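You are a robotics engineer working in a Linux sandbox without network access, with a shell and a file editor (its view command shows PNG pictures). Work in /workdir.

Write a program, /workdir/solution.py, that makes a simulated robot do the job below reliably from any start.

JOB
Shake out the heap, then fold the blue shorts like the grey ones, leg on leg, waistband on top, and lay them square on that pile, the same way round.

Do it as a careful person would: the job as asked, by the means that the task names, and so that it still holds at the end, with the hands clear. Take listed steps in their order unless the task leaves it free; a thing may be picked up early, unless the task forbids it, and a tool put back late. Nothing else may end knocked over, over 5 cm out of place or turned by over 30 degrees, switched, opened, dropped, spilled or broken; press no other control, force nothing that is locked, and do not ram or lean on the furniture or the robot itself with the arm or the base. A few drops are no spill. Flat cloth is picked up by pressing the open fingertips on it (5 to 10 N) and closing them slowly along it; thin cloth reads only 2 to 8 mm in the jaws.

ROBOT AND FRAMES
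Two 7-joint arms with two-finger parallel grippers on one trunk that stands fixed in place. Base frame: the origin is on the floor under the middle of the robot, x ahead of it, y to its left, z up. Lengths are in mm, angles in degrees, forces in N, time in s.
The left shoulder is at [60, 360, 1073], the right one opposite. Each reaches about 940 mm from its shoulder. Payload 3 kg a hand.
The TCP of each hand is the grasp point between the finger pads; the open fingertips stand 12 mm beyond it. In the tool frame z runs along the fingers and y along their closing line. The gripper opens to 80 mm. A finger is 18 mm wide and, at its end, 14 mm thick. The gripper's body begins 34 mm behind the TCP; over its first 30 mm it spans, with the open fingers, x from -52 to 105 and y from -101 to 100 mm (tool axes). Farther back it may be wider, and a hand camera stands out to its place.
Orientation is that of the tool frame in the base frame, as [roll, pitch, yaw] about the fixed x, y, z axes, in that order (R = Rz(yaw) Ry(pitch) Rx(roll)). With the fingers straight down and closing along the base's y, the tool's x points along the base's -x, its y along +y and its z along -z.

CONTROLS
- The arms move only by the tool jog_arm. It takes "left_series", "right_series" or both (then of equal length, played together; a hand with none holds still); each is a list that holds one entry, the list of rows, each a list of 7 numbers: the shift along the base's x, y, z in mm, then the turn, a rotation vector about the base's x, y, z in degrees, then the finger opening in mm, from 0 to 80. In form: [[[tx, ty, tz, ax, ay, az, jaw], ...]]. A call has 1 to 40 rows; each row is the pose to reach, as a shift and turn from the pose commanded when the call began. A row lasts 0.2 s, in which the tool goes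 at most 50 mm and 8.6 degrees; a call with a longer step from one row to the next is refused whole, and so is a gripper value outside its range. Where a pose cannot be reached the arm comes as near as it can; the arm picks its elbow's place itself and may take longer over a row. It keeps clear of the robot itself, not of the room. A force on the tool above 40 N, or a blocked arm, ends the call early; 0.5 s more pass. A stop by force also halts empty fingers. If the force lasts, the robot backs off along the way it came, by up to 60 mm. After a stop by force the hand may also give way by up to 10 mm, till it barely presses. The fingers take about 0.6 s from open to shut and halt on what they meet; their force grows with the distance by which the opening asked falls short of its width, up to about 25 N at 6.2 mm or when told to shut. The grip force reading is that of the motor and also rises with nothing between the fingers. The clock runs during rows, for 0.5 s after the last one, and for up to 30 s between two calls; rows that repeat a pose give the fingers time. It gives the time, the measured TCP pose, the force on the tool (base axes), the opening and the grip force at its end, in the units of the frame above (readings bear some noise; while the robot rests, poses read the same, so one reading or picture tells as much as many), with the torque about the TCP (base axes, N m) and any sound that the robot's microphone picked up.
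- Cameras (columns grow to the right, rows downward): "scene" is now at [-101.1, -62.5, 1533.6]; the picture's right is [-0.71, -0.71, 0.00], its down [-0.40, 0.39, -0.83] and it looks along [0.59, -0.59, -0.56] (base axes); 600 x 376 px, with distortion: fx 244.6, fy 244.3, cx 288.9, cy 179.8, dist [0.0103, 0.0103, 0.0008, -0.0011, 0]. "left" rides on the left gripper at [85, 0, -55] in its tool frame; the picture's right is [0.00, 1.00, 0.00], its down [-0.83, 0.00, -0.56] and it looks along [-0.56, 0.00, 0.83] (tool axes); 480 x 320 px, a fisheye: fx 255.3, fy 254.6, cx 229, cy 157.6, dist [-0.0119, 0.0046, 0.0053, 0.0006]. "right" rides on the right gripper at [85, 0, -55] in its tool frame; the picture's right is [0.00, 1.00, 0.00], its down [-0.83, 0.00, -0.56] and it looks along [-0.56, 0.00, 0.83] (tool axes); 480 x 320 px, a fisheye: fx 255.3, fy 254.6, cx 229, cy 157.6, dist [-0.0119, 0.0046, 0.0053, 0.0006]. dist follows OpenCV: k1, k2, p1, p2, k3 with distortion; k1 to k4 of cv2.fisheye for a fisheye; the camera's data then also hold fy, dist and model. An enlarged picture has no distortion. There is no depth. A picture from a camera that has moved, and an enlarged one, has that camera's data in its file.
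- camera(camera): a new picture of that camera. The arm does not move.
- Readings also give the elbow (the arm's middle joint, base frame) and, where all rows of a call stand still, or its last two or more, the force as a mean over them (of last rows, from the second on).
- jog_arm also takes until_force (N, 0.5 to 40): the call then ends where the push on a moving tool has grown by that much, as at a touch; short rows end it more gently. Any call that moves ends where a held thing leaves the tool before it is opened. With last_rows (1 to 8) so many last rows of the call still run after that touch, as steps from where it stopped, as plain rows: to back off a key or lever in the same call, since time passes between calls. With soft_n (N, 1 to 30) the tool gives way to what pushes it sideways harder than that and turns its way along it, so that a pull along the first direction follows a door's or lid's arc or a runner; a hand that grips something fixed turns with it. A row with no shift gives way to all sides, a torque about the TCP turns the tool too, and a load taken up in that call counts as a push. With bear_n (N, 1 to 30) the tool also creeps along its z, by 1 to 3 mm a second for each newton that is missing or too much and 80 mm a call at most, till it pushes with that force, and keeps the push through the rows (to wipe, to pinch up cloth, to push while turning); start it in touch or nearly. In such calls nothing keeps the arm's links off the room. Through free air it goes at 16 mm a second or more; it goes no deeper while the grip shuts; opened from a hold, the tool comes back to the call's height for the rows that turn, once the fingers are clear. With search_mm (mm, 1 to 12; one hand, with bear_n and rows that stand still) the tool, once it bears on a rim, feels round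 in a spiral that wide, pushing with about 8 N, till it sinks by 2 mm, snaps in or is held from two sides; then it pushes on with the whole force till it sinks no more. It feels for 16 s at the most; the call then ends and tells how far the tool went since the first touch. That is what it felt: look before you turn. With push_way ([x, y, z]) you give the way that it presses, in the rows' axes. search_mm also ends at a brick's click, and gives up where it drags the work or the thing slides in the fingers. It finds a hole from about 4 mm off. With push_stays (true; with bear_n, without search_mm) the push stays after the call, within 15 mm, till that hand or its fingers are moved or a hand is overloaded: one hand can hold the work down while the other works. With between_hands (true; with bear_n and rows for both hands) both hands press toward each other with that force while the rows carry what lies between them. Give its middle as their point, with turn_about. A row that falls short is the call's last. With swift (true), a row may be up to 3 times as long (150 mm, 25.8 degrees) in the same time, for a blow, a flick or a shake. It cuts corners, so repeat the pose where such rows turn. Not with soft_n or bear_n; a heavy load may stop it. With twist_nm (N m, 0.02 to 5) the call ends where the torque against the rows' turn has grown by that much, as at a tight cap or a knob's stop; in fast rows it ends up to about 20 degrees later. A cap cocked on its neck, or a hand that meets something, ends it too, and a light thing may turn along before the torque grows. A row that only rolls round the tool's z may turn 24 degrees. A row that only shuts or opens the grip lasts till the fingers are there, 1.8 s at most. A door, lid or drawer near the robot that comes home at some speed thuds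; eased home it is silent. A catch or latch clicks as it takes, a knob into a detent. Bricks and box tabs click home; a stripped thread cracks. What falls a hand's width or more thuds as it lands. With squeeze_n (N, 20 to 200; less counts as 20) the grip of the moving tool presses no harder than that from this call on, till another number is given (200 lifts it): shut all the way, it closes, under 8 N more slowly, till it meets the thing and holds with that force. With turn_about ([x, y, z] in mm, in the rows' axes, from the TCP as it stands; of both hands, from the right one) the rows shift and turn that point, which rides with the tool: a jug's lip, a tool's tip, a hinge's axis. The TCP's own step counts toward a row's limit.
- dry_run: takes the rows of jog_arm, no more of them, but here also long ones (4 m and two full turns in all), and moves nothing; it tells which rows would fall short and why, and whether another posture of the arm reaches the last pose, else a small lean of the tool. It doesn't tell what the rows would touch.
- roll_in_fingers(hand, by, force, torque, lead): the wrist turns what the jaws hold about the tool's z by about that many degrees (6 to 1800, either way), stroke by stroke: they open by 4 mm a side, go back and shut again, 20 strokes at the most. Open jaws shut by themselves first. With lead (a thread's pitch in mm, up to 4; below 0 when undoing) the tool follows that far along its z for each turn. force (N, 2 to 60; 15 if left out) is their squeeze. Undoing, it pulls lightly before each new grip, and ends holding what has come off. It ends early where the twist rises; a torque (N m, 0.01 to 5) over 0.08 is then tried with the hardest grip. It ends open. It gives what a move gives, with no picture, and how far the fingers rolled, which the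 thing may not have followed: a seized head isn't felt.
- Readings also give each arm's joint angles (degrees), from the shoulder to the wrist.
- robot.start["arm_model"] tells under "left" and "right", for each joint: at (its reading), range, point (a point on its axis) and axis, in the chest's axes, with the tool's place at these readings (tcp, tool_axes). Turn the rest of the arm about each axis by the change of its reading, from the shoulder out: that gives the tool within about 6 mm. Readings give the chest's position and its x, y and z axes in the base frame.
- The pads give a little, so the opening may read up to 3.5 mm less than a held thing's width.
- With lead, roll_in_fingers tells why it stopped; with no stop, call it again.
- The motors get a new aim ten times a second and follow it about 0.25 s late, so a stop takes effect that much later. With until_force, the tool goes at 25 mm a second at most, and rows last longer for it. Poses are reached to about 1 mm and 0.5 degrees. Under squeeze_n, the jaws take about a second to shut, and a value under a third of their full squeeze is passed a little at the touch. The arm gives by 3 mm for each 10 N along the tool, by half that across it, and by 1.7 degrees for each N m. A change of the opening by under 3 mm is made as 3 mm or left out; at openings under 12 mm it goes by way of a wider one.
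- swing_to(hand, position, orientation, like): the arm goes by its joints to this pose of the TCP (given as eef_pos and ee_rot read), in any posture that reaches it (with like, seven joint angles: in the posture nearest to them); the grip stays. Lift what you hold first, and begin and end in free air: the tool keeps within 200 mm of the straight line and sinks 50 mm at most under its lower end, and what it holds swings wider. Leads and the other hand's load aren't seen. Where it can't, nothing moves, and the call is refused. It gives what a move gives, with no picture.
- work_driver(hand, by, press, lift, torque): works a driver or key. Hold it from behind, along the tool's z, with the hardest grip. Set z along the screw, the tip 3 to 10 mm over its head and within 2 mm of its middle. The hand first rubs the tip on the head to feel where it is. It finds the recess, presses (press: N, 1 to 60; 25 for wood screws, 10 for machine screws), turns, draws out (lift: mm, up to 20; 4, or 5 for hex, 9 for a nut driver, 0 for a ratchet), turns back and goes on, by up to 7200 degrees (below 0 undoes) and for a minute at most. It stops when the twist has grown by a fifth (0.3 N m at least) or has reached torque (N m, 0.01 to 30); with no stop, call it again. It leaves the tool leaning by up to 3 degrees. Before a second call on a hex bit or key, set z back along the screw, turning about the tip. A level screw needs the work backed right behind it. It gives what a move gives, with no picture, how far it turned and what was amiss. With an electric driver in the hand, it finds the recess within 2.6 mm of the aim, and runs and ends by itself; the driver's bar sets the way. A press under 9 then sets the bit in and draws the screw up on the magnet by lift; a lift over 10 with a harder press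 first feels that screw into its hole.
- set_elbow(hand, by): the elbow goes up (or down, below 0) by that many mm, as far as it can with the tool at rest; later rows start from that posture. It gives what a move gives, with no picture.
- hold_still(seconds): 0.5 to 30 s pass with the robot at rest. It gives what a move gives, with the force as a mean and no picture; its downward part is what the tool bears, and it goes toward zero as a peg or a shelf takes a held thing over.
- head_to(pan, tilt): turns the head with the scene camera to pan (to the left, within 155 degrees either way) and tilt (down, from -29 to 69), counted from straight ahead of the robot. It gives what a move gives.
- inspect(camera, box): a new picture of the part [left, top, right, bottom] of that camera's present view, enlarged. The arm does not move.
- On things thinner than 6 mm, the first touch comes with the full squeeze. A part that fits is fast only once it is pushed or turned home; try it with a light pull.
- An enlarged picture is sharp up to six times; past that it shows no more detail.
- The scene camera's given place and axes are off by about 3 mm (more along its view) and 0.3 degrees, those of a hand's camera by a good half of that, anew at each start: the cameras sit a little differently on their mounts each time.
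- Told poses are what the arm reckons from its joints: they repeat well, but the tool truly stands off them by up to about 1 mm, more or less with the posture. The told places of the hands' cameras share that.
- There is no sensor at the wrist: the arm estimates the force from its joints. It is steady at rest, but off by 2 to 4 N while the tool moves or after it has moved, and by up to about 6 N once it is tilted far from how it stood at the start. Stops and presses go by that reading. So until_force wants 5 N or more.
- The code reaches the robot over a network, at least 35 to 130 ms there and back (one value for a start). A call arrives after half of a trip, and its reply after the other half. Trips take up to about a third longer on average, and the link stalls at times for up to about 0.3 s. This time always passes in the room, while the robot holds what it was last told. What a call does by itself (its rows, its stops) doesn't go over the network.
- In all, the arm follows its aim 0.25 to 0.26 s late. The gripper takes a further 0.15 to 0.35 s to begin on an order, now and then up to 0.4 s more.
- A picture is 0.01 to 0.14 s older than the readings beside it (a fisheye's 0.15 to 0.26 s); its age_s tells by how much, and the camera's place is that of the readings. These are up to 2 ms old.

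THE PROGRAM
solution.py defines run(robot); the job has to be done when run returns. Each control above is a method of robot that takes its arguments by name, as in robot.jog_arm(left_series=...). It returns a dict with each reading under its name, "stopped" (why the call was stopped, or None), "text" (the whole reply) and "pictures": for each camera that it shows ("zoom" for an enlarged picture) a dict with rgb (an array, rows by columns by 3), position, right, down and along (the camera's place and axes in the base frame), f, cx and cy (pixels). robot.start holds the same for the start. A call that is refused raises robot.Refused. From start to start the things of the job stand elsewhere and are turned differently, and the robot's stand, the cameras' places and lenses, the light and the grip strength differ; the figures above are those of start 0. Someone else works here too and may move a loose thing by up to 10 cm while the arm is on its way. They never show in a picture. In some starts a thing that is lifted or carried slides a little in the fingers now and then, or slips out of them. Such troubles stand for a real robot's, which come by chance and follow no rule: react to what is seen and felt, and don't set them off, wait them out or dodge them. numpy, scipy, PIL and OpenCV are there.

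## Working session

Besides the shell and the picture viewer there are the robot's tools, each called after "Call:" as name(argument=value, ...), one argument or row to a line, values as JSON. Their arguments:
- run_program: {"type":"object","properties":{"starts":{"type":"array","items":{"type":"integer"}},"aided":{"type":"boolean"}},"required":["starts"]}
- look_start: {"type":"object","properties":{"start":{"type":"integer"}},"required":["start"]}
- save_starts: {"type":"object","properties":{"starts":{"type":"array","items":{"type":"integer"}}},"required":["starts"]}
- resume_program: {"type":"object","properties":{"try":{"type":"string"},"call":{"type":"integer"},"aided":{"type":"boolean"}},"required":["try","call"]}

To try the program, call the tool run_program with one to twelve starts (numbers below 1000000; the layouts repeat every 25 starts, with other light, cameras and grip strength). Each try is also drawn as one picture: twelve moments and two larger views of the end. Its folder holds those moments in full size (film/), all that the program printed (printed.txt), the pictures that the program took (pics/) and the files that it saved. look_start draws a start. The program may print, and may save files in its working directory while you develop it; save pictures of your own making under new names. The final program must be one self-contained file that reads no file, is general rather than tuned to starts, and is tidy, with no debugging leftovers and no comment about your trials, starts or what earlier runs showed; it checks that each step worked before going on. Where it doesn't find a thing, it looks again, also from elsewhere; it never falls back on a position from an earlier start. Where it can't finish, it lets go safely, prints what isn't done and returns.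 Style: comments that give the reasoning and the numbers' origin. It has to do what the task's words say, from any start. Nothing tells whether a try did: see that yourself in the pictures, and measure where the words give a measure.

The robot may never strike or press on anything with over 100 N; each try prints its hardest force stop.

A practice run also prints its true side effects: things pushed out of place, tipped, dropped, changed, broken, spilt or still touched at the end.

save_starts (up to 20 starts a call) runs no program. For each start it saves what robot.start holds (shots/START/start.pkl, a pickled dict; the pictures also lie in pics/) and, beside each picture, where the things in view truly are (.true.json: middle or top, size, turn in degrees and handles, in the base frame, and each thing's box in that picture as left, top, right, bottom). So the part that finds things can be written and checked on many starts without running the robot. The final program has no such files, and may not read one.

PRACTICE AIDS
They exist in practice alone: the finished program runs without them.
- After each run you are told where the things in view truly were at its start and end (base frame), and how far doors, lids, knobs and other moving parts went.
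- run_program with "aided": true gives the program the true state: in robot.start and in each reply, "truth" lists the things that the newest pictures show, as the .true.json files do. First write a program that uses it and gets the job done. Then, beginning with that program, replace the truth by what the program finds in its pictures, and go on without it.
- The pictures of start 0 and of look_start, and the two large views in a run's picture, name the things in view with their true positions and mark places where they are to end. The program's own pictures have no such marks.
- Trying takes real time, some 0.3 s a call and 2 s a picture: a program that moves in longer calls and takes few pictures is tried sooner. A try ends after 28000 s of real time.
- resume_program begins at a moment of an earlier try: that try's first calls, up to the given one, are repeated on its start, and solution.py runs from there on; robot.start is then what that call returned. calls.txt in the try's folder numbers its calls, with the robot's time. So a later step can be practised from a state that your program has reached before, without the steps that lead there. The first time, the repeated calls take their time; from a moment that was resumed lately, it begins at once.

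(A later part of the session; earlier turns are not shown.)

```bash
cd /workdir; cat dev/dbg.py dev/v19.py; cat dev/m.py dev/viz.py; cat dev/mock.py; ls; ls tries 2>/dev/null | tail -30; nproc
```

```text
# ======== development only ========
import pickle, sys, traceback
say=print
def print(*a):
    with open('log.txt','a') as f: say('>>',*a,file=f)
STARTS=[[406.2, -61.5, 1049.9], [408.1, -45.8, 1061.4], [476.6, -90.1, 1088.6], [562.7, -110.7, 1084.5], [483.6, -37.3, 1034.5], [483.5, -41.5, 1038.7], [475.7, -94.2, 1099.5], [479.3, -76.1, 1055.6], [404.7, -69.0, 1103.1], [611.4, -23.6, 1104.3], [408.8, -42.5, 1080.4], [575.0, -26.4, 1088.9], [409.0, -35.7, 1072.2], [544.6, -108.3, 1058.4], [408.5, -35.0, 1077.1], [482.6, -53.7, 1022.6], [485.3, -21.9, 1040.3], [405.0, -66.5, 1072.8], [484.5, -17.2, 1054.9], [481.8, -59.6, 1045.1], [637.4, -12.4, 1057.3], [481.2, -61.3, 1031.3], [405.5, -64.6, 1095.6], [407.2, -52.3, 1054.6], [582.8, -116.1, 1016.2]]
class Stop(BaseException): pass
class Spy:
    def __init__(s,r): s.r=r; s.start=r.start; s.Refused=r.Refused; s.n=0; s.k=0; s.last=r.start
    def __getattr__(s,name):
        def call(**kw):
            f=sys._getframe(1); job=[]; meth=[]
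            while f and f.f_code.co_name!='run':
                n=f.f_code.co_name
                if n[0]!='<': (meth if 'self' in f.f_locals else job).append(n)
                f=f.f_back
            job=[j for j in job if j not in('carry',)]
            tag=(job[0] if job else 'run'); tag=SNAP[0] if tag=='snap' else tag; m=meth[-1] if meth else name
            gate(tag,m,s.last['t'])
            r=getattr(s.r,name)(**kw); s.k+=1
            with open('log.txt','a') as o:
                if 'left_eef_pos' in r and name not in('camera','inspect'):
                    s.last=r
                    say(s.k,r['t'],tag,meth[0] if 'pinch' not in meth and meth and 0 else ('pinch' if 'pinch' in meth else m),*[f"{h[0]}:{np.round(r[h+'_eef_pos']).astype(int).tolist()} F{np.round(r[h+'_contact_force']).astype(int).tolist()} w{r[h+'_width']}" for h in HANDS if h+'_series' in kw or name!='jog_arm'],
                        *[f"J{h[0]}{np.round(r[h+'_joint angles']).astype(int).tolist()}" for h in HANDS if abs(r[h+'_joint angles'][2])>45],(r['stopped'] or '')[15:75],file=o)
                if name in('camera','inspect'):
                    p=r['pictures'][kw['camera'] if name=='camera' else 'zoom']; s.n+=1; nm=f"{tag}{'R' if kw['camera']=='right' else 'L' if kw['camera']=='left' else ''}".replace('_','')
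                    pickle.dump((p,r.get('truth'),{k:v for k,v in s.last.items() if k not in('pictures','text')}),open(f'p_{s.n:02d}_{nm}.pkl','wb'))
                    t=[t for t in r.get('truth') or [] if t['name']=='blue shorts']
                    say(s.k,'  PIC',s.n,nm,*[(np.array(t['own_corners']).astype(int).tolist(),'neck',t['neck'],'open',t['lies_open'],'top',t['top_z']) for t in t],file=o)
            return r
        return call
SNAP=['']
def snap(eyes,name,cam=None,far=False):
    SNAP[0]=name
    if cam==LEFT: eyes.robot.inspect(camera=cam,box=[140,135,330,255])
    elif cam: eyes.robot.camera(camera=cam)
    else: eyes.zoom(np.array([[330,200,745],[900,200,745],[330,-550,745],[900,-550,745],[500,0,1050]]))
def watch(arms):
    arms.go({LEFT:[720,90,980,-98,0,32]})
_run=run
def run(robot):
    k=int(np.argmin([np.linalg.norm(np.array(robot.start['left_eef_pos'])-q) for q in STARTS]))
    v=variant(k); globals().update(v); print('variant',k,v); spy=Spy(robot)
    try: _run(spy)
    except Stop as e: print('STOP',e)
    except Exception: print('CRASH',traceback.format_exc()); say('CRASH',traceback.format_exc()[-300:])
    say('t',spy.last['t'],[l[3:70].strip() for l in open('log.txt') if l.startswith(('>> trouble','>> STOP','>> on the pile'))])
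def variant(k):
    k%=12
    return dict(SEAM_DROP=[62,76][k%2],TILT=[0,8,15][k%3],BAND_BITE=[(18,64),(15,56)][k//2%2],DRAG_HEIGHT=[65,110][k//6],DRAG_BITE=[(13,46,-4),(20,60,-9)][(k//3+k)%2])
def gate(tag,m,t):
    if tag=='take_heap' and t>70: raise Stop('restart')
    if tag in('hold_by_hems','hang_and_trail') and t>150: raise Stop('slow')
#!/usr/bin/env python3
"""m.py out 'glob of runs' 'name1,name2' cols width [o]"""
import sys,re; sys.path.insert(0,'/workdir/dev')
from viz import *
out,rg,names,cols,w=sys.argv[1:6]; mode=sys.argv[6] if len(sys.argv)>6 else ''
ds=[]
for g in rg.split(','): ds+=sorted(glob.glob('/workdir/runs/'+g),key=lambda d:[int(x) for x in re.findall(r'\d+',d)])
ims=[]
for d in ds:
    for n in names.split(','):
        fs=sorted(glob.glob(f'{d}/p_*_{n}.pkl'))
        if not fs: ims.append(np.zeros((10,int(w),3),np.uint8)); continue
        for f in fs:
            p=load(f); im=p['rgb'].copy()
            if mode.startswith('o'):
                a=[float(x) for x in mode[1:].split(',')] if len(mode)>1 else [747,350,1100,-650,200]
                im=ortho(p,a[0],a[1:3],a[3:5],(a[4]-a[3])/int(w),grid=True)
            im=cv2.resize(im,(int(w),int(im.shape[0]*int(w)/im.shape[1])),interpolation=cv2.INTER_AREA)
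            cv2.putText(im,d.split('/')[-1]+' '+f.split('/')[-1][2:-4],(2,im.shape[0]-6),0,.45,(255,0,255),1,cv2.LINE_AA); ims.append(im)
save(out,mont(ims,int(cols)))
import numpy as np, cv2, json, pickle, sys, glob
def load(path):
    if path.endswith('.pkl'): return pickle.load(open(path,'rb'))[0]
    p=json.load(open(path[:-4]+'.json')); p['rgb']=cv2.imread(path)[:,:,::-1].copy(); return p
def project(p,P):
    P=np.asarray(P,float); sh=P.shape[:-1]; d=P.reshape(-1,3)-np.array(p['position'])
    x,y,z=d@np.array(p['right']),d@np.array(p['down']),d@np.array(p['along'])
    k=p.get('dist'); fy=p.get('fy',p['f'])
    if p.get('model')=='fisheye':
        r=np.hypot(x,y)+1e-9; t=np.arctan2(r,z); td=t*(1+k[0]*t**2+k[1]*t**4+k[2]*t**6+k[3]*t**8); u,v=x/r*td,y/r*td
    else:
        z=np.maximum(z,1e-3);u,v=x/z,y/z
        if k is not None and len(k)==5:
            r2=u*u+v*v; g=1+k[0]*r2+k[1]*r2**2+k[4]*r2**3
            u,v=u*g+2*k[2]*u*v+k[3]*(r2+2*u*u), v*g+k[2]*(r2+2*v*v)+2*k[3]*u*v
    return np.stack([p['f']*u+p['cx'],fy*v+p['cy']],-1).reshape(*sh,2)
def ortho(p,z=746,xr=(300,1100),yr=(-1100,300),mm=1.5,grid=True):
    xs=np.arange(xr[1],xr[0],-mm); ys=np.arange(yr[1],yr[0],-mm)
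    X,Y=np.meshgrid(xs,ys,indexing='ij'); uv=project(p,np.stack([X,Y,np.full_like(X,z)],-1)).astype(np.float32)
    o=cv2.remap(p['rgb'],uv[...,0],uv[...,1],cv2.INTER_CUBIC)
    if grid:
        for x in range(-2000,2000,100):
            if xr[0]<x<xr[1]:
                r=int((xr[1]-x)/mm); cv2.putText(o,str(x),(0,r),0,.4,(255,255,0)); 
                for y in range(-2000,2000,100):
                    c=int((yr[1]-y)/mm); cv2.drawMarker(o,(c,r),(255,255,0),0,5)
            if yr[0]<x<yr[1]:
                c=int((yr[1]-x)/mm); cv2.putText(o,str(x),(c-15,10),0,.4,(255,255,0))
    return o
def mont(ims,n,w=None):
    if w: ims=[cv2.resize(i,(w,int(i.shape[0]*w/i.shape[1])),interpolation=cv2.INTER_AREA if w<i.shape[1] else cv2.INTER_CUBIC) for i in ims]
    H=max(i.shape[0] for i in ims);W=max(i.shape[1] for i in ims)
    ims=[np.pad(i,((0,H-i.shape[0]),(0,W-i.shape[1]),(0,0))) for i in ims]
    while len(ims)%n: ims.append(np.zeros_like(ims[0]))
    return np.vstack([np.hstack(ims[i:i+n]) for i in range(0,len(ims),n)])
def save(name,im): cv2.imwrite(name,np.ascontiguousarray(im[:,:,::-1]))
def pile_of(d):
    for f in sorted(glob.glob(d+'/p_*.pkl')):
        for t in pickle.load(open(f,'rb'))[1] or []:
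            if 'grey' in t['name'] and t['centre'][2]>762: return t
def pile_ortho(p,t,z=777,half=200,box=True):
    a=np.radians(t['yaw']+90); u=np.array([np.cos(a),np.sin(a),0]); v=np.array([-u[1],u[0],0])
    U,V=np.meshgrid(np.arange(half,-half,-1.),np.arange(half,-half,-1.),indexing='ij')
    P=np.array([*t['centre'][:2],z])+U[...,None]*u+V[...,None]*v
    uv=project(p,P).astype(np.float32); o=cv2.remap(p['rgb'],uv[...,0],uv[...,1],cv2.INTER_CUBIC)
    if box: cv2.rectangle(o,(half-158,half-139),(half+158,half+139),(255,0,0),1)
    return o
"""Offline stand-in: checks row limits and reach, and paints a blue patch where .shape() says."""
import sys, os, pickle, copy, numpy as np, cv2, importlib.util
sys.path.insert(0,'/workdir/dev')
from scipy.spatial.transform import Rotation as Rot
import kin, viz
class Refused(Exception): pass
class Mock:
    Refused=Refused
    def __init__(s,k=0,useik=True):
        s.start=pickle.load(open(f'/workdir/shots/{k}/start.pkl','rb')); s.t=0; s.useik=useik
        s.p={h:np.array(s.start[h+'_eef_pos']) for h in kin.SH}; s.R={h:Rot.from_euler('xyz',s.start[h+'_ee_rot'],degrees=True).as_matrix() for h in kin.SH}
        s.q={h:np.array(s.start[h+'_joint angles']) for h in kin.SH}; s.w={h:80. for h in kin.SH}; s.pan,s.tilt=s.start['head pan, tilt']; s.n=0; s.hangs=0; s.pile=np.array([(619,-710,6),(633,-816,0),(604,-785,15),(687,-693,14),(626,-790,-10),(572,-700,-9)][k%6],float)
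    def reply(s,stopped=None,pics=None):
        r={'t':round(s.t,1),'stopped':stopped,'text':'','pictures':pics or {},'truth':[{'name':'blue shorts','own_corners':[[430,70,746],[430,-480,746],[750,-360,746],[750,0,746]],'neck':[450,-210,746],'lies_open':.5,'top_z':760},{'name':'folded grey shorts','centre':[660,-790,769],'yaw':-85}]}; s.n+=1
        for h in kin.SH:
            r[h+'_eef_pos']=list(s.p[h]); r[h+'_ee_rot']=list(Rot.from_matrix(s.R[h]).as_euler('xyz',degrees=True)); r[h+'_width']=max(s.w[h],4.); r[h+'_contact_force']=[0,0,0]; r[h+'_gripper_force']=0; r[h+'_joint angles']=list(s.q[h]); r[h+'_elbow']=list(kin.fk(h,s.q[h],True)[2][3])
        return r
    def jog_arm(s,left_series=None,right_series=None,until_force=None,swift=False,**kw):
        stopped=None; ser={h:x[0] for h,x in(('left',left_series),('right',right_series)) if x}
        assert len({len(x) for x in ser.values()})==1
        for h,rows in ser.items():
            assert 1<=len(rows)<=40
            pp=np.zeros(3);pr=Rot.identity(); p0,R0=s.p[h].copy(),s.R[h].copy(); bad=0
            for i,r in enumerate(rows):
                k=3 if swift else 1; rr=Rot.from_rotvec(r[3:6],degrees=True)
                assert 0<=r[6]<=80
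                if np.linalg.norm(np.array(r[:3])-pp)>50*k or np.degrees((rr*pr.inv()).magnitude())>8.6*k: raise Refused(f'{h} row {i} step {np.linalg.norm(np.array(r[:3])-pp)} {np.degrees((rr*pr.inv()).magnitude())}')
                pp=np.array(r[:3]);pr=rr; s.p[h]=p0+pp; s.R[h]=rr.as_matrix()@R0; s.w[h]=r[6]
                if s.useik and (i%3==2 or i==len(rows)-1):
                    s.q[h],e=kin.ik(h,s.p[h],s.R[h],s.q[h])
                    if e>3 and not bad: bad=1; print('  MOCK unreachable',h,s.p[h].round(),s.q[h].round(),round(e))
                if until_force and (s.p[h][2]<(793 if s.p[h][1]<-560 else 761) or (len(ser)==2 and i>len(rows)*(.2 if len(rows)<5 else .4 if len(rows)<10 else .65))): stopped='force'; break
                low=min((s.p[h]+s.R[h]@[x,y,z])[2] for x in(-52,105) for y in(-100,100) for z in(-34,-64))
                if low<(785 if s.p[h][1]<-560 else 750) and s.p[h][0]>400 and not bad: bad=1; print('  MOCK body low',h,s.p[h].round(),round(low))
        A,B=[np.vstack([np.linspace(a,b,8) for a,b in zip(P[3:],P[4:]+[s.p[h]-s.R[h][:,2]*100])]) for h in kin.SH for P in[kin.fk(h,s.q[h],True)[2]]]
        d=np.linalg.norm(A[:,None]-B,axis=-1).min()
        if d<190: print('  MOCK arms close',round(d),s.p['left'].round(),s.p['right'].round())
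        s.t+=0.2*len(rows)+0.6
        return s.reply(stopped)
    def hold_still(s,seconds): s.t+=seconds; return s.reply()
    def head_to(s,pan,tilt): s.pan,s.tilt=pan,tilt; s.t+=1; return s.reply()
    def set_elbow(s,hand,by): return s.reply()
    def cam(s,c):
        p=copy.deepcopy(s.start['pictures'][c])
        if c=='scene':
            R=Rot.from_euler('yz',[s.tilt,s.pan],degrees=True).as_matrix(); p.update(position=np.array([-90,-25,1513.]),along=R[:,0],right=-R[:,1],down=-R[:,2])
        else:
            R=s.R[c]; p.update(position=s.p[c]+R@[85,0,-55],right=R@[0,1,0],down=R@[-.8273,0,-.5617],along=R@[-.5617,0,.8273])
        return p
    def polys(s):
        f=sys._getframe(); st=[]; loc={}
        while f: st.append(f.f_code.co_name); loc.setdefault(f.f_code.co_name,f.f_locals); f=f.f_back
        import main
        Z=lambda P,z=748: np.c_[np.array(P,float),np.full(len(P),z)]
        pile=Z(main.OUTLINE@main.axes(s.pile[2])+s.pile[:2],777); out=[(pile,(170,170,170))]; B=(90,130,185)
        g=s.p['right']; m=(g+s.p['left'])/2
        if 'hang' in st: P=np.array([g+[0,-60,0],g+[0,60,0],g+[0,60,-400],g+[0,0,-(430 if g[2]<1400 else 640)],g+[0,-60,-400]])
        elif 'hanging' in st:
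            s.hangs+=1
            P=m+np.array([[0,280,0],[0,-280,0],[0,-140,-420]]) if s.hangs==1 else m+np.array([[0,280,0],[0,-280,0],[0,-180,-420],[0,180,-420]])
        elif 'take_heap' in st: P=Z([[540,-250],[720,-250],[720,-470],[540,-470]],790)
        elif 'hold_by_hems' in st: P=Z([[820,80],[820,-480],[540,-290]])
        elif 'take_tip' in st: P=Z([[510,-110],[650,-300],[570,-450],[480,-250]])
        elif 'take_far_corners' in st: P=Z([[720,-10],[740,-378],[410,-480],[410,80]] if loc['take_far_corners']['least_width']<300 else [[780,85],[780,-465],[410,-380],[410,0]])
        elif 'fold_leg_on_leg' in st: P=Z([[705,70],[705,-300],[415,-385],[415,140]])
        elif 'take_folded_band' in st: P=Z([[705,-115],[705,-300],[415,-385],[415,0]])
        elif s.p['right'][1]<-500 and 'folded' in st: P=pile+[5,5,8]
        else: P=Z(main.OUTLINE+[592,-195],755)
        return out+[(P,B)]
    def paint(s,p):
        p['rgb'][:]=(200,150,100)
        for P,c in s.polys():
            D=np.vstack([np.linspace(a,b,10) for a,b in zip(P,np.roll(P,-1,0))])
            cv2.fillPoly(p['rgb'],[np.clip(viz.project(p,D),-5000,5000).astype(np.int32)],c)
        return p
    def camera(s,camera): return s.reply(pics={camera:s.paint(s.cam(camera))})
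    def inspect(s,camera,box):
        p=s.cam(camera); k=min(600/(box[2]-box[0]),480/(box[3]-box[1])); p.pop('dist');p.pop('model');p.pop('fy')
        p.update(f=p['f']*k,cx=(p['cx']-box[0])*k,cy=(p['cy']-box[1])*k,rgb=np.zeros((int((box[3]-box[1])*k),int((box[2]-box[0])*k),3),np.uint8))
        return s.reply(pics={'zoom':s.paint(p)})
def load():
    sp=importlib.util.spec_from_file_location('solution','/workdir/solution.py'); m=importlib.util.module_from_spec(sp); sp.loader.exec_module(m); return m
if __name__=='__main__':
    os.makedirs('/tmp/mock',exist_ok=True); os.chdir('/tmp/mock'); m=load()
    for k in sys.argv[1:]: r=Mock(int(k)); m.run(r); print('total',r.t,r.n)
dev
m_right.png
m_scene.png
pics
runs
shots
solution.py
start0
v1.png
v2.png
v3.png
2
```

```bash
cd /workdir; ls runs | tail -14; ls runs/019_start14; cat runs/019_start14/log.txt | tail -60; python3 dev/m.py v1.png '019_start1[34],019_start20' dragontopileR,dragL 6 330
```

```text
018_start8
018_start9
019_start12
019_start13
019_start14
019_start15
019_start16
019_start17
019_start18
019_start19
019_start20
019_start21
019_start22
019_start23
calls.txt
film
film.png
log.txt
p_01_run.pkl
p_02_takeheap.pkl
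p_03_takeheapR.pkl
p_04_hangandtrail.pkl
p_05_taketip.pkl
p_06_hangandtrail.pkl
p_07_taketip.pkl
p_08_holdbyhems.pkl
p_09_takefarcorners.pkl
p_10_open.pkl
p_11_foldlegonleg.pkl
p_12_takefoldedband.pkl
p_13_lifted.pkl
p_14_foldacross.pkl
p_15_landedR.pkl
p_16_landed.pkl
p_17_dragontopileR.pkl
p_18_dragontopileR.pkl
p_19_dragontopileR.pkl
p_20_dragL.pkl
p_21_dragL.pkl
p_22_dragL.pkl
p_23_dragontopileR.pkl
pics
printed.txt
solution.py
52 128.3 fold_leg_on_leg release l:[668, 49, 773] F[0, 1, 1] w50.4 r:[668, -279, 774] F[-1, 1, 0] w49.6 
53 130.6 fold_leg_on_leg release l:[687, 49, 863] F[1, 1, 0] w50.4 r:[689, -279, 863] F[-2, 0, -1] w49.6 
54 133.6 fold_leg_on_leg park l:[480, 281, 1000] F[2, 0, 0] w80.1 r:[479, -599, 1000] F[0, 0, -2] w79.5 
55   PIC 11 foldlegonleg ([[582, -396, 761], [531, 85, 746], [689, 74, 748], [690, -298, 756]], 'neck', [697.0, -113.0, 747.0], 'open', 0.57, 'top', 776.0)
>> waistband lies 368 mm wide at [697.  68.] [ 701. -300.]
56 138.2 fold_leg_on_leg take r:[635, 77, 781] F[0, 1, 0] w49.0 
57 140.2 fold_leg_on_leg pinch r:[635, 77, 760] F[-1, -1, 0] w49.0 7 (right hand): the force on the tool changed by as much as 
58 143.1 fold_leg_on_leg pinch r:[636, 77, 760] F[0, 0, 5] w6.7 
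59 147.7 fold_leg_on_leg go r:[638, -289, 778] F[-2, -1, 1] w3.6 
60 148.8 fold_leg_on_leg release r:[638, -288, 778] F[-1, 0, -1] w39.8 
61 149.8 fold_leg_on_leg release r:[640, -344, 772] F[-1, 2, 0] w39.8 
62 153.5 fold_leg_on_leg park r:[479, -600, 1000] F[0, 1, -1] w79.8 
63   PIC 12 takefoldedband ([[582, -395, 762], [558, 19, 788], [679, -297, 785], [701, -276, 752]], 'neck', [700.0, -125.0, 769.0], 'open', 0.4, 'top', 791.0)
>> folded waistband: 184 mm wide at [ 711. -120.] [ 709. -304.]
64 156.7 take_folded_band take r:[695, -280, 782] F[-1, 2, 0] w55.7 
65 158.7 take_folded_band pinch r:[696, -279, 762] F[-1, 1, 2] w55.7 7 (right hand): the force on the tool changed by as much as 
66 161.9 take_folded_band pinch r:[695, -279, 764] F[-5, 3, 11] w5.9 
67 165.4 take_folded_band take l:[696, -138, 781] F[0, 0, 2] w56.0 
68 167.3 take_folded_band pinch l:[696, -138, 764] F[2, 2, 2] w56.0 7 (left hand): the force on the tool changed by as much as w
69 170.6 take_folded_band pinch l:[696, -140, 766] F[-1, 0, 10] w5.6 
70 172.2 fold_across go l:[666, -138, 874] F[1, 0, 0] w5.0 r:[665, -279, 879] F[0, 2, -2] w5.9 
71   PIC 13 lifted ([[588, -398, 760], [593, 15, 783], [666, -305, 887], [667, -274, 867]], 'neck', [669.0, -127.0, 878.0], 'open', 0.36, 'top', 889.0)
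72 175.2 fold_across go l:[520, -21, 1270] F[1, 0, -1] w5.0 r:[520, -159, 1270] F[-1, 2, -2] w5.9 
73 176.4 fold_across tighten l:[520, -16, 1270] F[1, -1, 0] w5.0 r:[520, -164, 1269] F[-1, 2, -2] w5.9 3 (left hand): the force on the tool changed by as much as w
74 177.1 fold_across tighten l:[520, -19, 1270] F[1, 1, 0] w5.0 r:[520, -161, 1270] F[-2, 1, -2] w5.9 
>> folded waistband held: 141 mm between the hands
75 178.9 fold_across go l:[537, -161, 1288] F[1, 2, -2] w5.0 r:[503, -292, 1252] F[1, 1, -2] w5.9 
76 179.9 fold_across shake l:[554, -160, 1316] F[1, 2, -1] w5.0 r:[523, -291, 1286] F[-1, 0, -1] w5.9 
77 182.4 fold_across go l:[787, -155, 1267] F[0, 5, -1] w5.0 r:[752, -286, 1232] F[-2, 1, -2] w5.9 
78   PIC 14 foldacross ([[784, -293, 765], [769, -243, 758], [743, -314, 1235], [755, -282, 1221]], 'neck', [789.0, -144.0, 1268.0], 'open', 0.08, 'top', 1276.0)
79 187.6 fold_across go l:[366, -19, 996] F[0, 2, 1] w5.0 r:[365, -160, 994] F[-1, 2, -1] w5.9 
80   PIC 15 landedR ([[674, -254, 763], [626, -219, 746], [367, -188, 999], [367, -155, 983]], 'neck', [368.0, -10.0, 1000.0], 'open', 0.33, 'top', 1009.0)
81   PIC 16 landed ([[674, -254, 763], [626, -219, 746], [367, -188, 999], [367, -155, 983]], 'neck', [368.0, -10.0, 1000.0], 'open', 0.33, 'top', 1009.0)
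82 192.1 fold_across go l:[700, -19, 775] F[0, 1, 3] w5.0 r:[700, -161, 774] F[-2, 1, 0] w5.9 
83 193.4 fold_across release l:[700, -19, 773] F[1, 1, 1] w50.1 r:[700, -161, 774] F[-2, 2, 0] w50.4 
84 194.9 fold_across release l:[720, -19, 863] F[2, 0, 1] w50.1 r:[720, -161, 863] F[-1, -1, 0] w50.4 
85 197.9 fold_across park l:[480, 280, 1001] F[1, 0, 0] w80.1 
86 201.8 drag_onto_pile pile r:[575, -709, 1100] F[-2, 0, 2] w80.1 
87   PIC 17 dragontopileR ([[675, -257, 764], [627, -219, 746], [713, -189, 773], [720, -158, 751]], 'neck', [729.0, -8.0, 765.0], 'open', 0.28, 'top', 787.0)
88 203.7 drag_onto_pile pile r:[548, -807, 1100] F[-2, 0, 1] w80.1 
89   PIC 18 dragontopileR ([[675, -257, 764], [627, -219, 746], [713, -189, 773], [720, -158, 751]], 'neck', [729.0, -8.0, 765.0], 'open', 0.28, 'top', 787.0)
>> pile at [ 5.894e+02 -8.470e+02 -8.000e-01], contrast 0.67
90 207.9 drag_onto_pile folded r:[539, -165, 1100] F[-1, 0, -1] w80.1 
91   PIC 19 dragontopileR ([[675, -257, 764], [627, -219, 746], [713, -189, 773], [720, -158, 751]], 'neck', [729.0, -8.0, 765.0], 'open', 0.28, 'top', 787.0)
>> folded shorts at [ 597.4 -115.2    1. ], edges out by [-0.  1. -4.  8.] (near, right, far, left)
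92 210.4 watch go l:[720, 90, 979] F[3, 2, 1] w80.1 
93 216.8 drag_onto_pile take r:[580, -240, 781] F[-2, -1, 0] w45.9 
94 218.5 drag_onto_pile pinch r:[581, -240, 768] F[0, -1, 3] w45.9 6 (right hand): the force on the tool changed by as much as 
95 221.2 drag_onto_pile pinch r:[581, -238, 765] F[-2, 2, 10] w3.1 
96 226.8 drag_onto_pile go r:[571, -635, 805] F[0, 0, -1] w2.8 
97   PIC 20 dragL ([[647, -665, 760], [620, -616, 746], [712, -597, 772], [717, -562, 750]], 'neck', [730.0, -413.0, 764.0], 'open', 0.27, 'top', 802.0)
98 229.6 drag_onto_pile go r:[570, -809, 810] F[-1, 2, -1] w2.8 
99   PIC 21 dragL ([[633, -757, 781], [620, -700, 764], [713, -723, 797], [720, -699, 754]], 'neck', [735.0, -551.0, 758.0], 'open', 0.29, 'top', 808.0)
100 232.4 drag_onto_pile go r:[568, -972, 807] F[-2, 2, -1] w2.8 
101   PIC 22 dragL ([[634, -923, 781], [621, -704, 758], [738, -736, 795], [718, -699, 752]], 'neck', [668.0, -568.0, 757.0], 'open', 0.31, 'top', 837.0)
102 234.1 drag_onto_pile release r:[568, -972, 807] F[-2, -2, -1] w45.6 
103 235.6 drag_onto_pile release r:[568, -992, 916] F[-3, 0, -1] w45.6 
104 240.2 drag_onto_pile folded r:[548, -810, 1101] F[-1, -1, 0] w79.5 
105   PIC 23 dragontopileR ([[635, -922, 780], [621, -705, 758], [738, -734, 794], [719, -699, 751]], 'neck', [669.0, -566.0, 757.0], 'open', 0.31, 'top', 836.0)
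>> on the pile: off by [ 33.4 134.2   4.4], edges out by [-26. -20.   9. 138.]
```

View /workdir/v1.png

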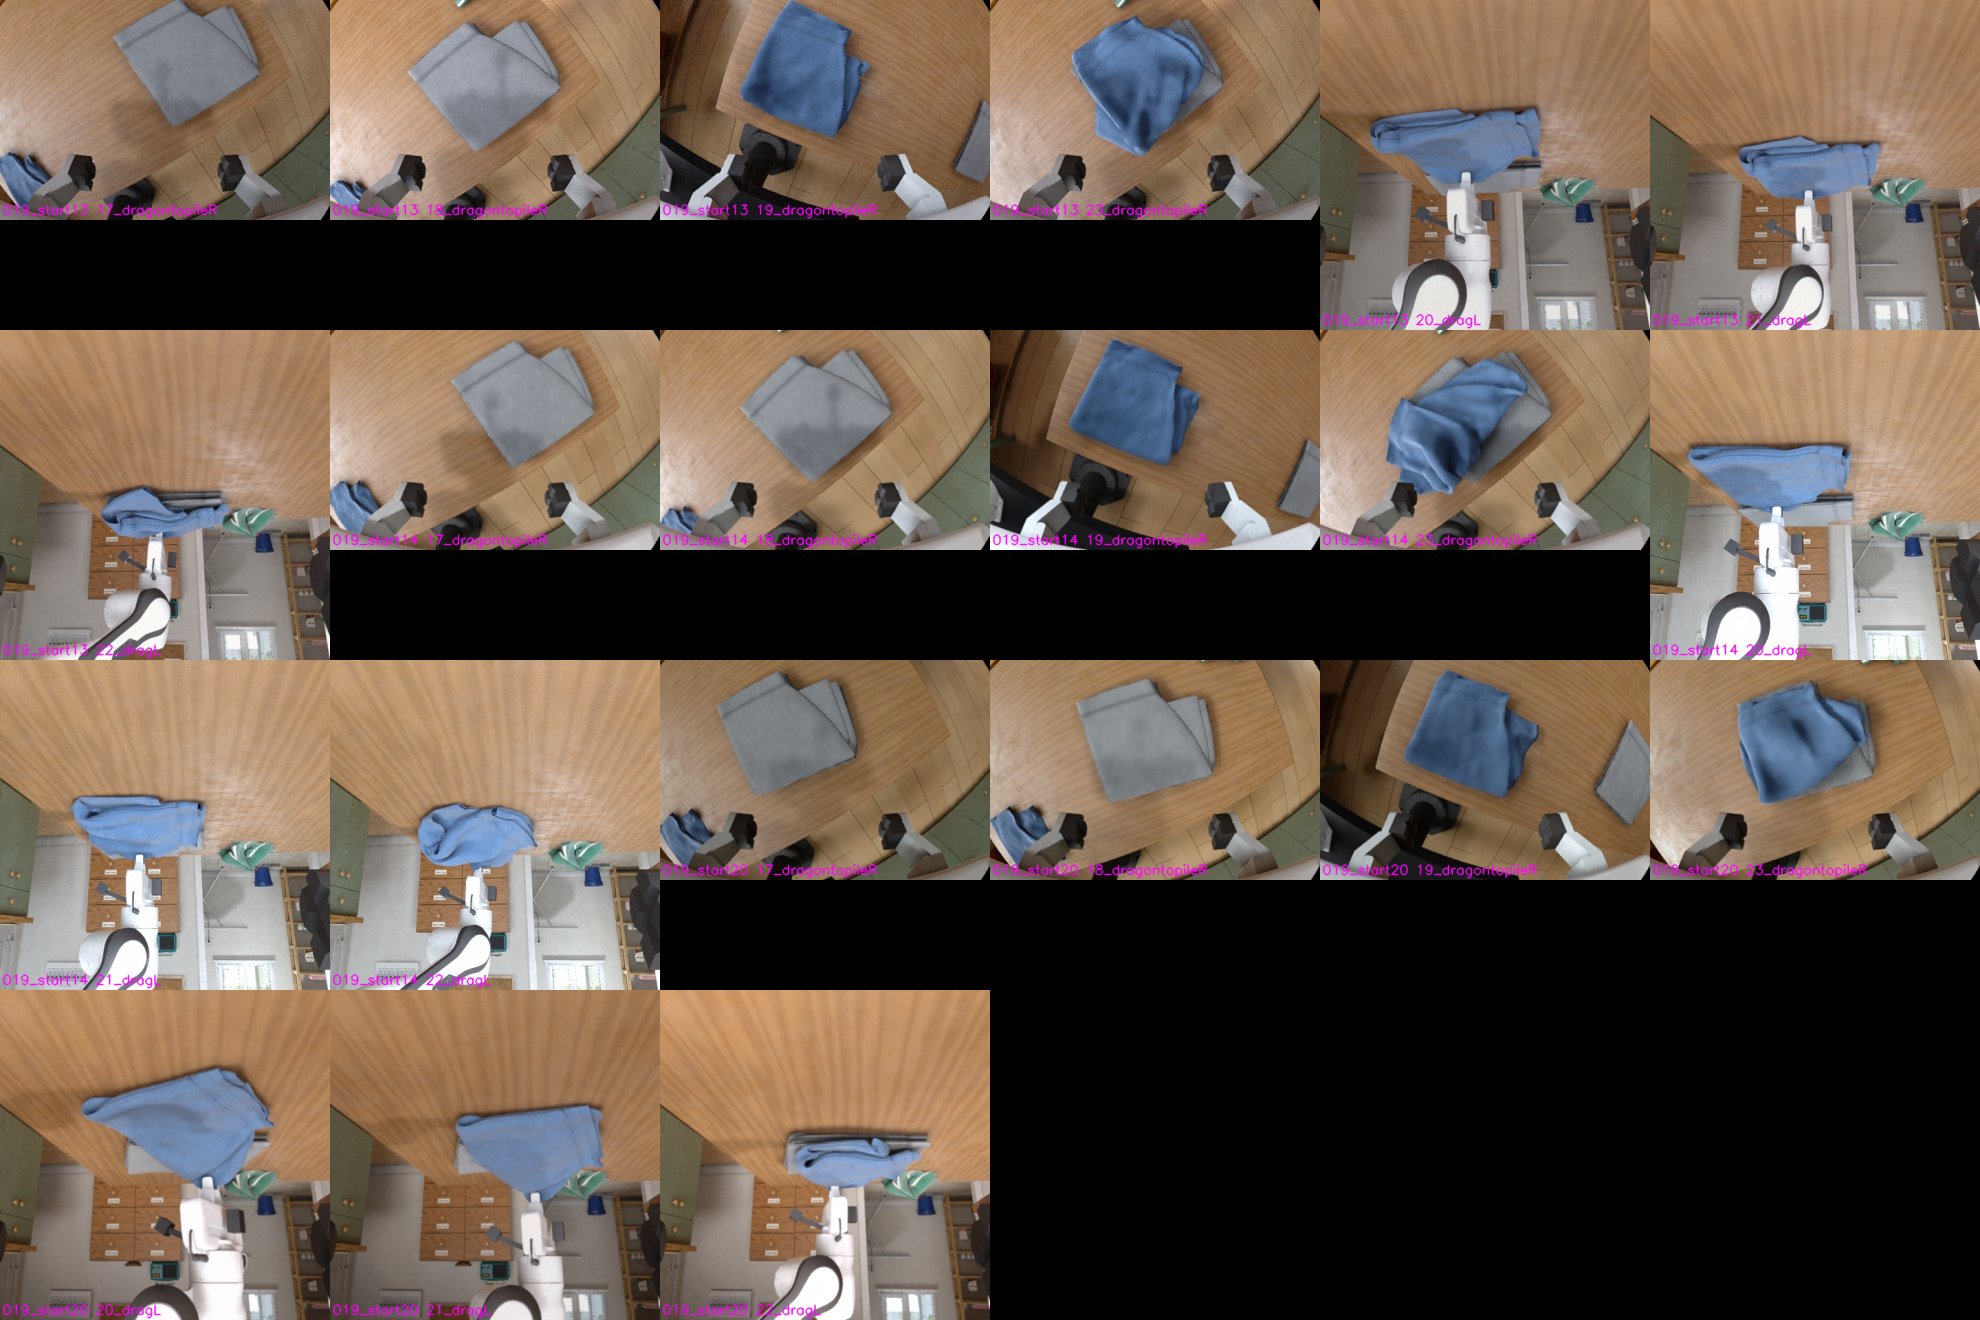

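```bash
cd /workdir; ls dev; for n in $(ls runs | cut -d_ -f1 | sort -u); do d=$(ls -d runs/${n}_* | head -1); echo "== $n $(ls -d runs/${n}_* | wc -l) $(ls $d | grep '^p_' | sed 's/p_[0-9]*_//; s/.pkl//' | uniq | tr '\n' ' ' | cut -c1-330)"; done; cat runs/019_start14/calls.txt | sed -n 80,90p | cut -c1-200
```

```text
base.py
chain.py
dbg.py
e1.py
e2.py
e3.py
e4.py
e5.py
e6.py
e7.py
e8.py
e9.py
holds.py
kin.py
lib.py
lib1.py
m.py
main.py
main17.py
mock.py
piles.py
v17.py
v18.py
v19.py
viz.py
== 002 1 
== 004 1 p_heap p_heapz p_pile p_pilez p_pilez1 p_pilez2 p_pilez3 p_pilez4 p_scene p_scenez 
== 005 1 p_a p_b p_c p_d p_e 
== 006 4 p_a p_b 
== 007 12 head hang0 tip0 hang1 tip1L tip1 diag tip2 side flat L R 
== 008 12 head heap 
== 009 12 head hang0 tip0 hang1 tip1 diag tip2 hem waistR waistRz waist wh flat 
== 010 1 
== 011 1 
== 012 12 head hang0 tip0 hang1 tip1 diag tip2 hem waist wh edge flat part wfold wfoldz strip finalR head2 final 
== 013 12 head full L fold 
== 014 1 head heap 
== 015 1 
== 016 12 head hang0 tip0 hang1 tip1 diag tip2 hem waist wh part shifted fold foldz strip land landR pack mid 
== 017 12 run takeheap hang taketip hang taketip holdbyhems taketip holdbyhems 
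== 018 12 run takeheap takeheapR hang taketip hang taketip holdbyhems takefarcorners 
== 019 12 run takeheap takeheapR hangandtrail taketip hangandtrail taketip holdbyhems hangandtrail taketip hangandtrail taketip 
80 187.7 s camera
81 187.7 s inspect
82 192.1 s jog_arm
83 193.4 s jog_arm
84 194.9 s jog_arm
85 197.9 s jog_arm
86 201.8 s jog_arm
87 201.9 s camera
88 203.7 s jog_arm
89 203.7 s camera
90 207.9 s jog_arm
```

```bash
cd /workdir; cat dev/e9.py | tail -90; for d in runs/016_*; do ls $d | grep '^p_' | tail -4 | tr '\n' ' '; echo; done; python3 dev/m.py v1.png '016*' pack,mid,final,finalR 8 240
```

```text
    W=sorted(np.array(b.tr['own_corners'])[2:,:2],key=lambda p:-p[1]); e=unit(W[0]-W[1]); a=np.array([e[1],-e[0]])
    b.pinch(**{h:(*(w-14*a+18*s*e),az(s*e),50) for h,w,s in((L,W[0],-1),(R,W[1],1))})
    stretch(b,290,1270,480,-190,most=90,ease=3)
    shake(b,HANDS,amp=40,n=2,ax=(.5,0,.85)); b.st('shaken')
    hang2(b,'wh')
    both(b,EDGE)
    both(b,[(450,TZ+35),(680,TZ+35),(715,TZ+22)],speed=25,dy=-190-(b.pos(L)[1]+b.pos(R)[1])/2); b.st('dragged')
    b.release(HANDS,w=50,up=[15,0,90])
def band(pts):
    x=np.percentile(pts[:,0],99); far=pts[(pts[:,0]>x-50)&(pts[:,0]<x-15)]
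    yl,yr=np.percentile(far[:,1],[99.5,.5])
    edge=lambda y: pts[np.abs(pts[:,1]-y)<8,0].max()
    return np.array([edge(yl-25),yl]),np.array([edge(yr+25),yr])
def leg_fold(b):
    b.go(left=[480,260,1000,0,0,0],right=[600,-520,1000,0,0,0])
    pts=b.cloth(b.table_view('part')); C,D=band(pts); ym=(C[1]+D[1])/2
    ys=pts[np.abs(pts[:,0]-440)<6,1].max(); print('  band',C,D,ys)
    b.pinch(right=(C[0]-20,C[1]-13,0,50),left=(440,ys-13,0,50))
    g={h:b.pos(h) for h in HANDS}; y0=-55
    b.go(speed=25,**{h:[[*g[h][:2],TZ+32],[g[h][0],g[h][1]+y0-ym+5,TZ+32]] for h in HANDS}); b.st('shifted'); b.table_view('shifted')
    b.go(speed=35,**{h:[[g[h][0],y0+(g[h][1]-ym)*np.cos(t),TZ+30+.75*(g[h][1]-ym)*np.sin(t)] for t in np.linspace(0,np.pi,9)[1:]] for h in HANDS}); b.st('folded')
    b.release(HANDS,w=50,up=[0,-25,90])
    b.go(left=[480,220,1000,-90,0,0],right=[620,-470,1000,90,0,0])
    p=b.table_view('fold'); b.box(600,800,20,-300,'foldz')
    return band(b.cloth(p,z=TZ+8))
def touch(b,h,xy,ang,w,press=6):
    b.go(jaw=w,**{h:[[*xy,TZ+100,*ang],[*xy,TZ+38,*ang]]}); b.close(h,press)
def grip_band(b,M,S,kind):
    print('  M,S',M,S)
    if kind==0:
        touch(b,R,S+[-20,18],[90,-4,15],70,10); touch(b,L,M+[-20,-18],[-90,4,15],70,10)
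    else:
        if kind==1: touch(b,R,S+[-20,20],[135,0,0],80)
        else: touch(b,R,S+[-20,20],[180,4,0],70,10)
        b.go(right=[*b.pos(R)[:2],TZ+22,90,0,25])
        touch(b,L,M+[-20,-20],[-135,0,0],80)
        b.go(left=[*b.pos(L)[:2],TZ+22,-90,0,15])
def s_fold(b,u0,tilt):
    w=np.linalg.norm((b.pos(L)-b.pos(R))[:2]); print('  w',w)
    def at(q,a,w,tilt=0):
        """q: L grip; the stack lies w to its right"""
        return [*q,a-90,0,15],[*(q[:2]+w*np.cos(np.radians(tilt))*dirv(a-90)),q[2]+w*np.sin(np.radians(tilt)),a+90,0,15]
    def path(Q,**kw):
        P=[at(np.array(q[:3],float),u0,w,q[3]) for q in Q]; b.go(left=[p[0] for p in P],right=[p[1] for p in P],**kw)
    m=b.pos(L); a=u0; u0=0
    path([(m[0]-30,m[1],TZ+130,0),(520,m[1],1270,0)]); b.st('lifted')
    b.shift({L:[[0,3*(i+1),0] for i in range(8)],R:[[0,-3*(i+1),0] for i in range(8)]},until_force=6); b.st('taut')
    w=b.pos(L)[1]-b.pos(R)[1]-6; print('  w',w)
    path([(520,m[1],1270,tilt)])
    shake(b,HANDS,amp=40,n=2,ax=(.5,0,.85)); b.st('shaken'); hang2(b,'strip')
    u0=a; end=np.array([700,-70.]) if a<10 else np.array([660,-25.])
    P=lambda s,z,t: (*(end+s*dirv(a)),TZ+z,t)
    path([P(100,490,tilt)])
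    path([P(95,440,tilt),P(40,380,tilt),P(-130,300,tilt/2),P(-335,250,0)],speed=30); b.st('landed'); b.table_view('land'); b.pic(R,name='landR')
    path([P(-245,230,0),P(-180,205,0),P(-95,145,0),P(-25,70,0),P(0,28,0)],speed=25); b.st('crossed')
    b.release(HANDS,w=50,up=[*(20*dirv(a)),90])
    b.go(left=[480,240,1000,-90,0,0],right=[600,-520,1000,90,0,0])
    p=b.box(380,820,80,-450,'pack')
    return b.cloth(p,z=TZ+12)
def transfer(b,pts,u0,kind):
    U,V=pts@dirv(u0),pts@dirv(u0+90); un,vl=np.percentile(U,.5),np.percentile(V,99.5)
    if kind==0:
        u=un+130; t=u*dirv(u0)+(V[np.abs(U-u)<6].min()+13)*dirv(u0+90); yaw=u0; w=46
    elif kind==1:
        t,d=tip_of(pts,dirv(u0-135),30); yaw=az(d); w=80
    else:
        u=un+105; t=u*dirv(u0)+(V[np.abs(U-u)<6].min()+25)*dirv(u0+90); yaw=u0; w=80
    if yaw<-30: yaw+=180
    g=np.array([t@dirv(u0)-un-135,t@dirv(u0+90)-vl+150]); cen=np.array([-24,23.]); r=np.linalg.norm(g-cen); hitch=r+10300/r; lead=az(g-cen)
    print('  grip',t,yaw,'uv',g,'lead',lead,hitch,'size',np.ptp(U),np.ptp(V))
    touch(b,R,t,[yaw,[-4,0,-7][kind],0],w,[10,6,10][kind])
    a=b.pile['yaw']+90; h0,h1=u0+lead,a+lead
    A0=t-hitch*dirv(h0); A1=on_pile(b,*g)-hitch*dirv(h1); run_in=30; A1=A1-run_in*dirv(h1); n=np.linalg.norm(A1-A0)
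    from scipy.interpolate import CubicHermiteSpline
    c=CubicHermiteSpline([0,1],[A0,A1],[n*dirv(h0),n*dirv(h1)]); W=[]
    for s in np.linspace(0,1,17):
        h=az(c(s,1)); h=h0+wrap(h-h0); W.append([*(c(s)+hitch*dirv(h)),TZ+65,yaw+h-h0,0,0])
    print('  path',np.round(W)[::2,[0,1,3]].tolist())
    b.go(speed=20,right=W[:9]); b.box(380,950,-100,-800,'mid')
    b.go(speed=20,right=W[9:]+[[*on_pile(b,*g),777+30]],left=[[540,-230,1050,-90,0,25]]*9); b.st('on pile')
    pile_view(b,'held'); b.pic(L,name='heldL')
    finish(b)
def run(robot):
    b=Bot(robot); k=start_index(robot,STARTS); grip=k%3; tilt=[0,13][k//3%2]; tr=(k//3+k)%3; u0=[0,35,0][tr]
    print('variant grip',grip,'tilt',tilt,'transfer',tr)
    unfold(b); spread(b)
    M,S=leg_fold(b); grip_band(b,M,S,grip)
    pts=s_fold(b,u0,tilt)
    if b.pile is None: pile_view(b,'pile'); b.head()
    transfer(b,pts,u0,tr)
p_16_land.pkl p_17_landR.pkl p_18_pack.pkl p_19_mid.pkl 
p_22_heldL.pkl p_23_finalR.pkl p_24_head2.pkl p_25_final.pkl 
p_08_hem.pkl p_09_waist.pkl p_10_wh.pkl p_11_part.pkl 
p_22_heldL.pkl p_23_finalR.pkl p_24_head2.pkl p_25_final.pkl 
p_08_hem.pkl p_09_waist.pkl p_10_wh.pkl p_11_part.pkl 
p_22_heldL.pkl p_23_finalR.pkl p_24_head2.pkl p_25_final.pkl 
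p_22_heldL.pkl p_23_finalR.pkl p_24_head2.pkl p_25_final.pkl 
p_08_hem.pkl p_09_waist.pkl p_10_wh.pkl p_11_part.pkl 
p_22_heldL.pkl p_23_finalR.pkl p_24_head2.pkl p_25_final.pkl 
p_16_land.pkl p_17_landR.pkl p_18_pack.pkl p_19_mid.pkl 
p_22_heldL.pkl p_23_finalR.pkl p_24_head2.pkl p_25_final.pkl 
p_22_heldL.pkl p_23_finalR.pkl p_24_head2.pkl p_25_final.pkl 
```

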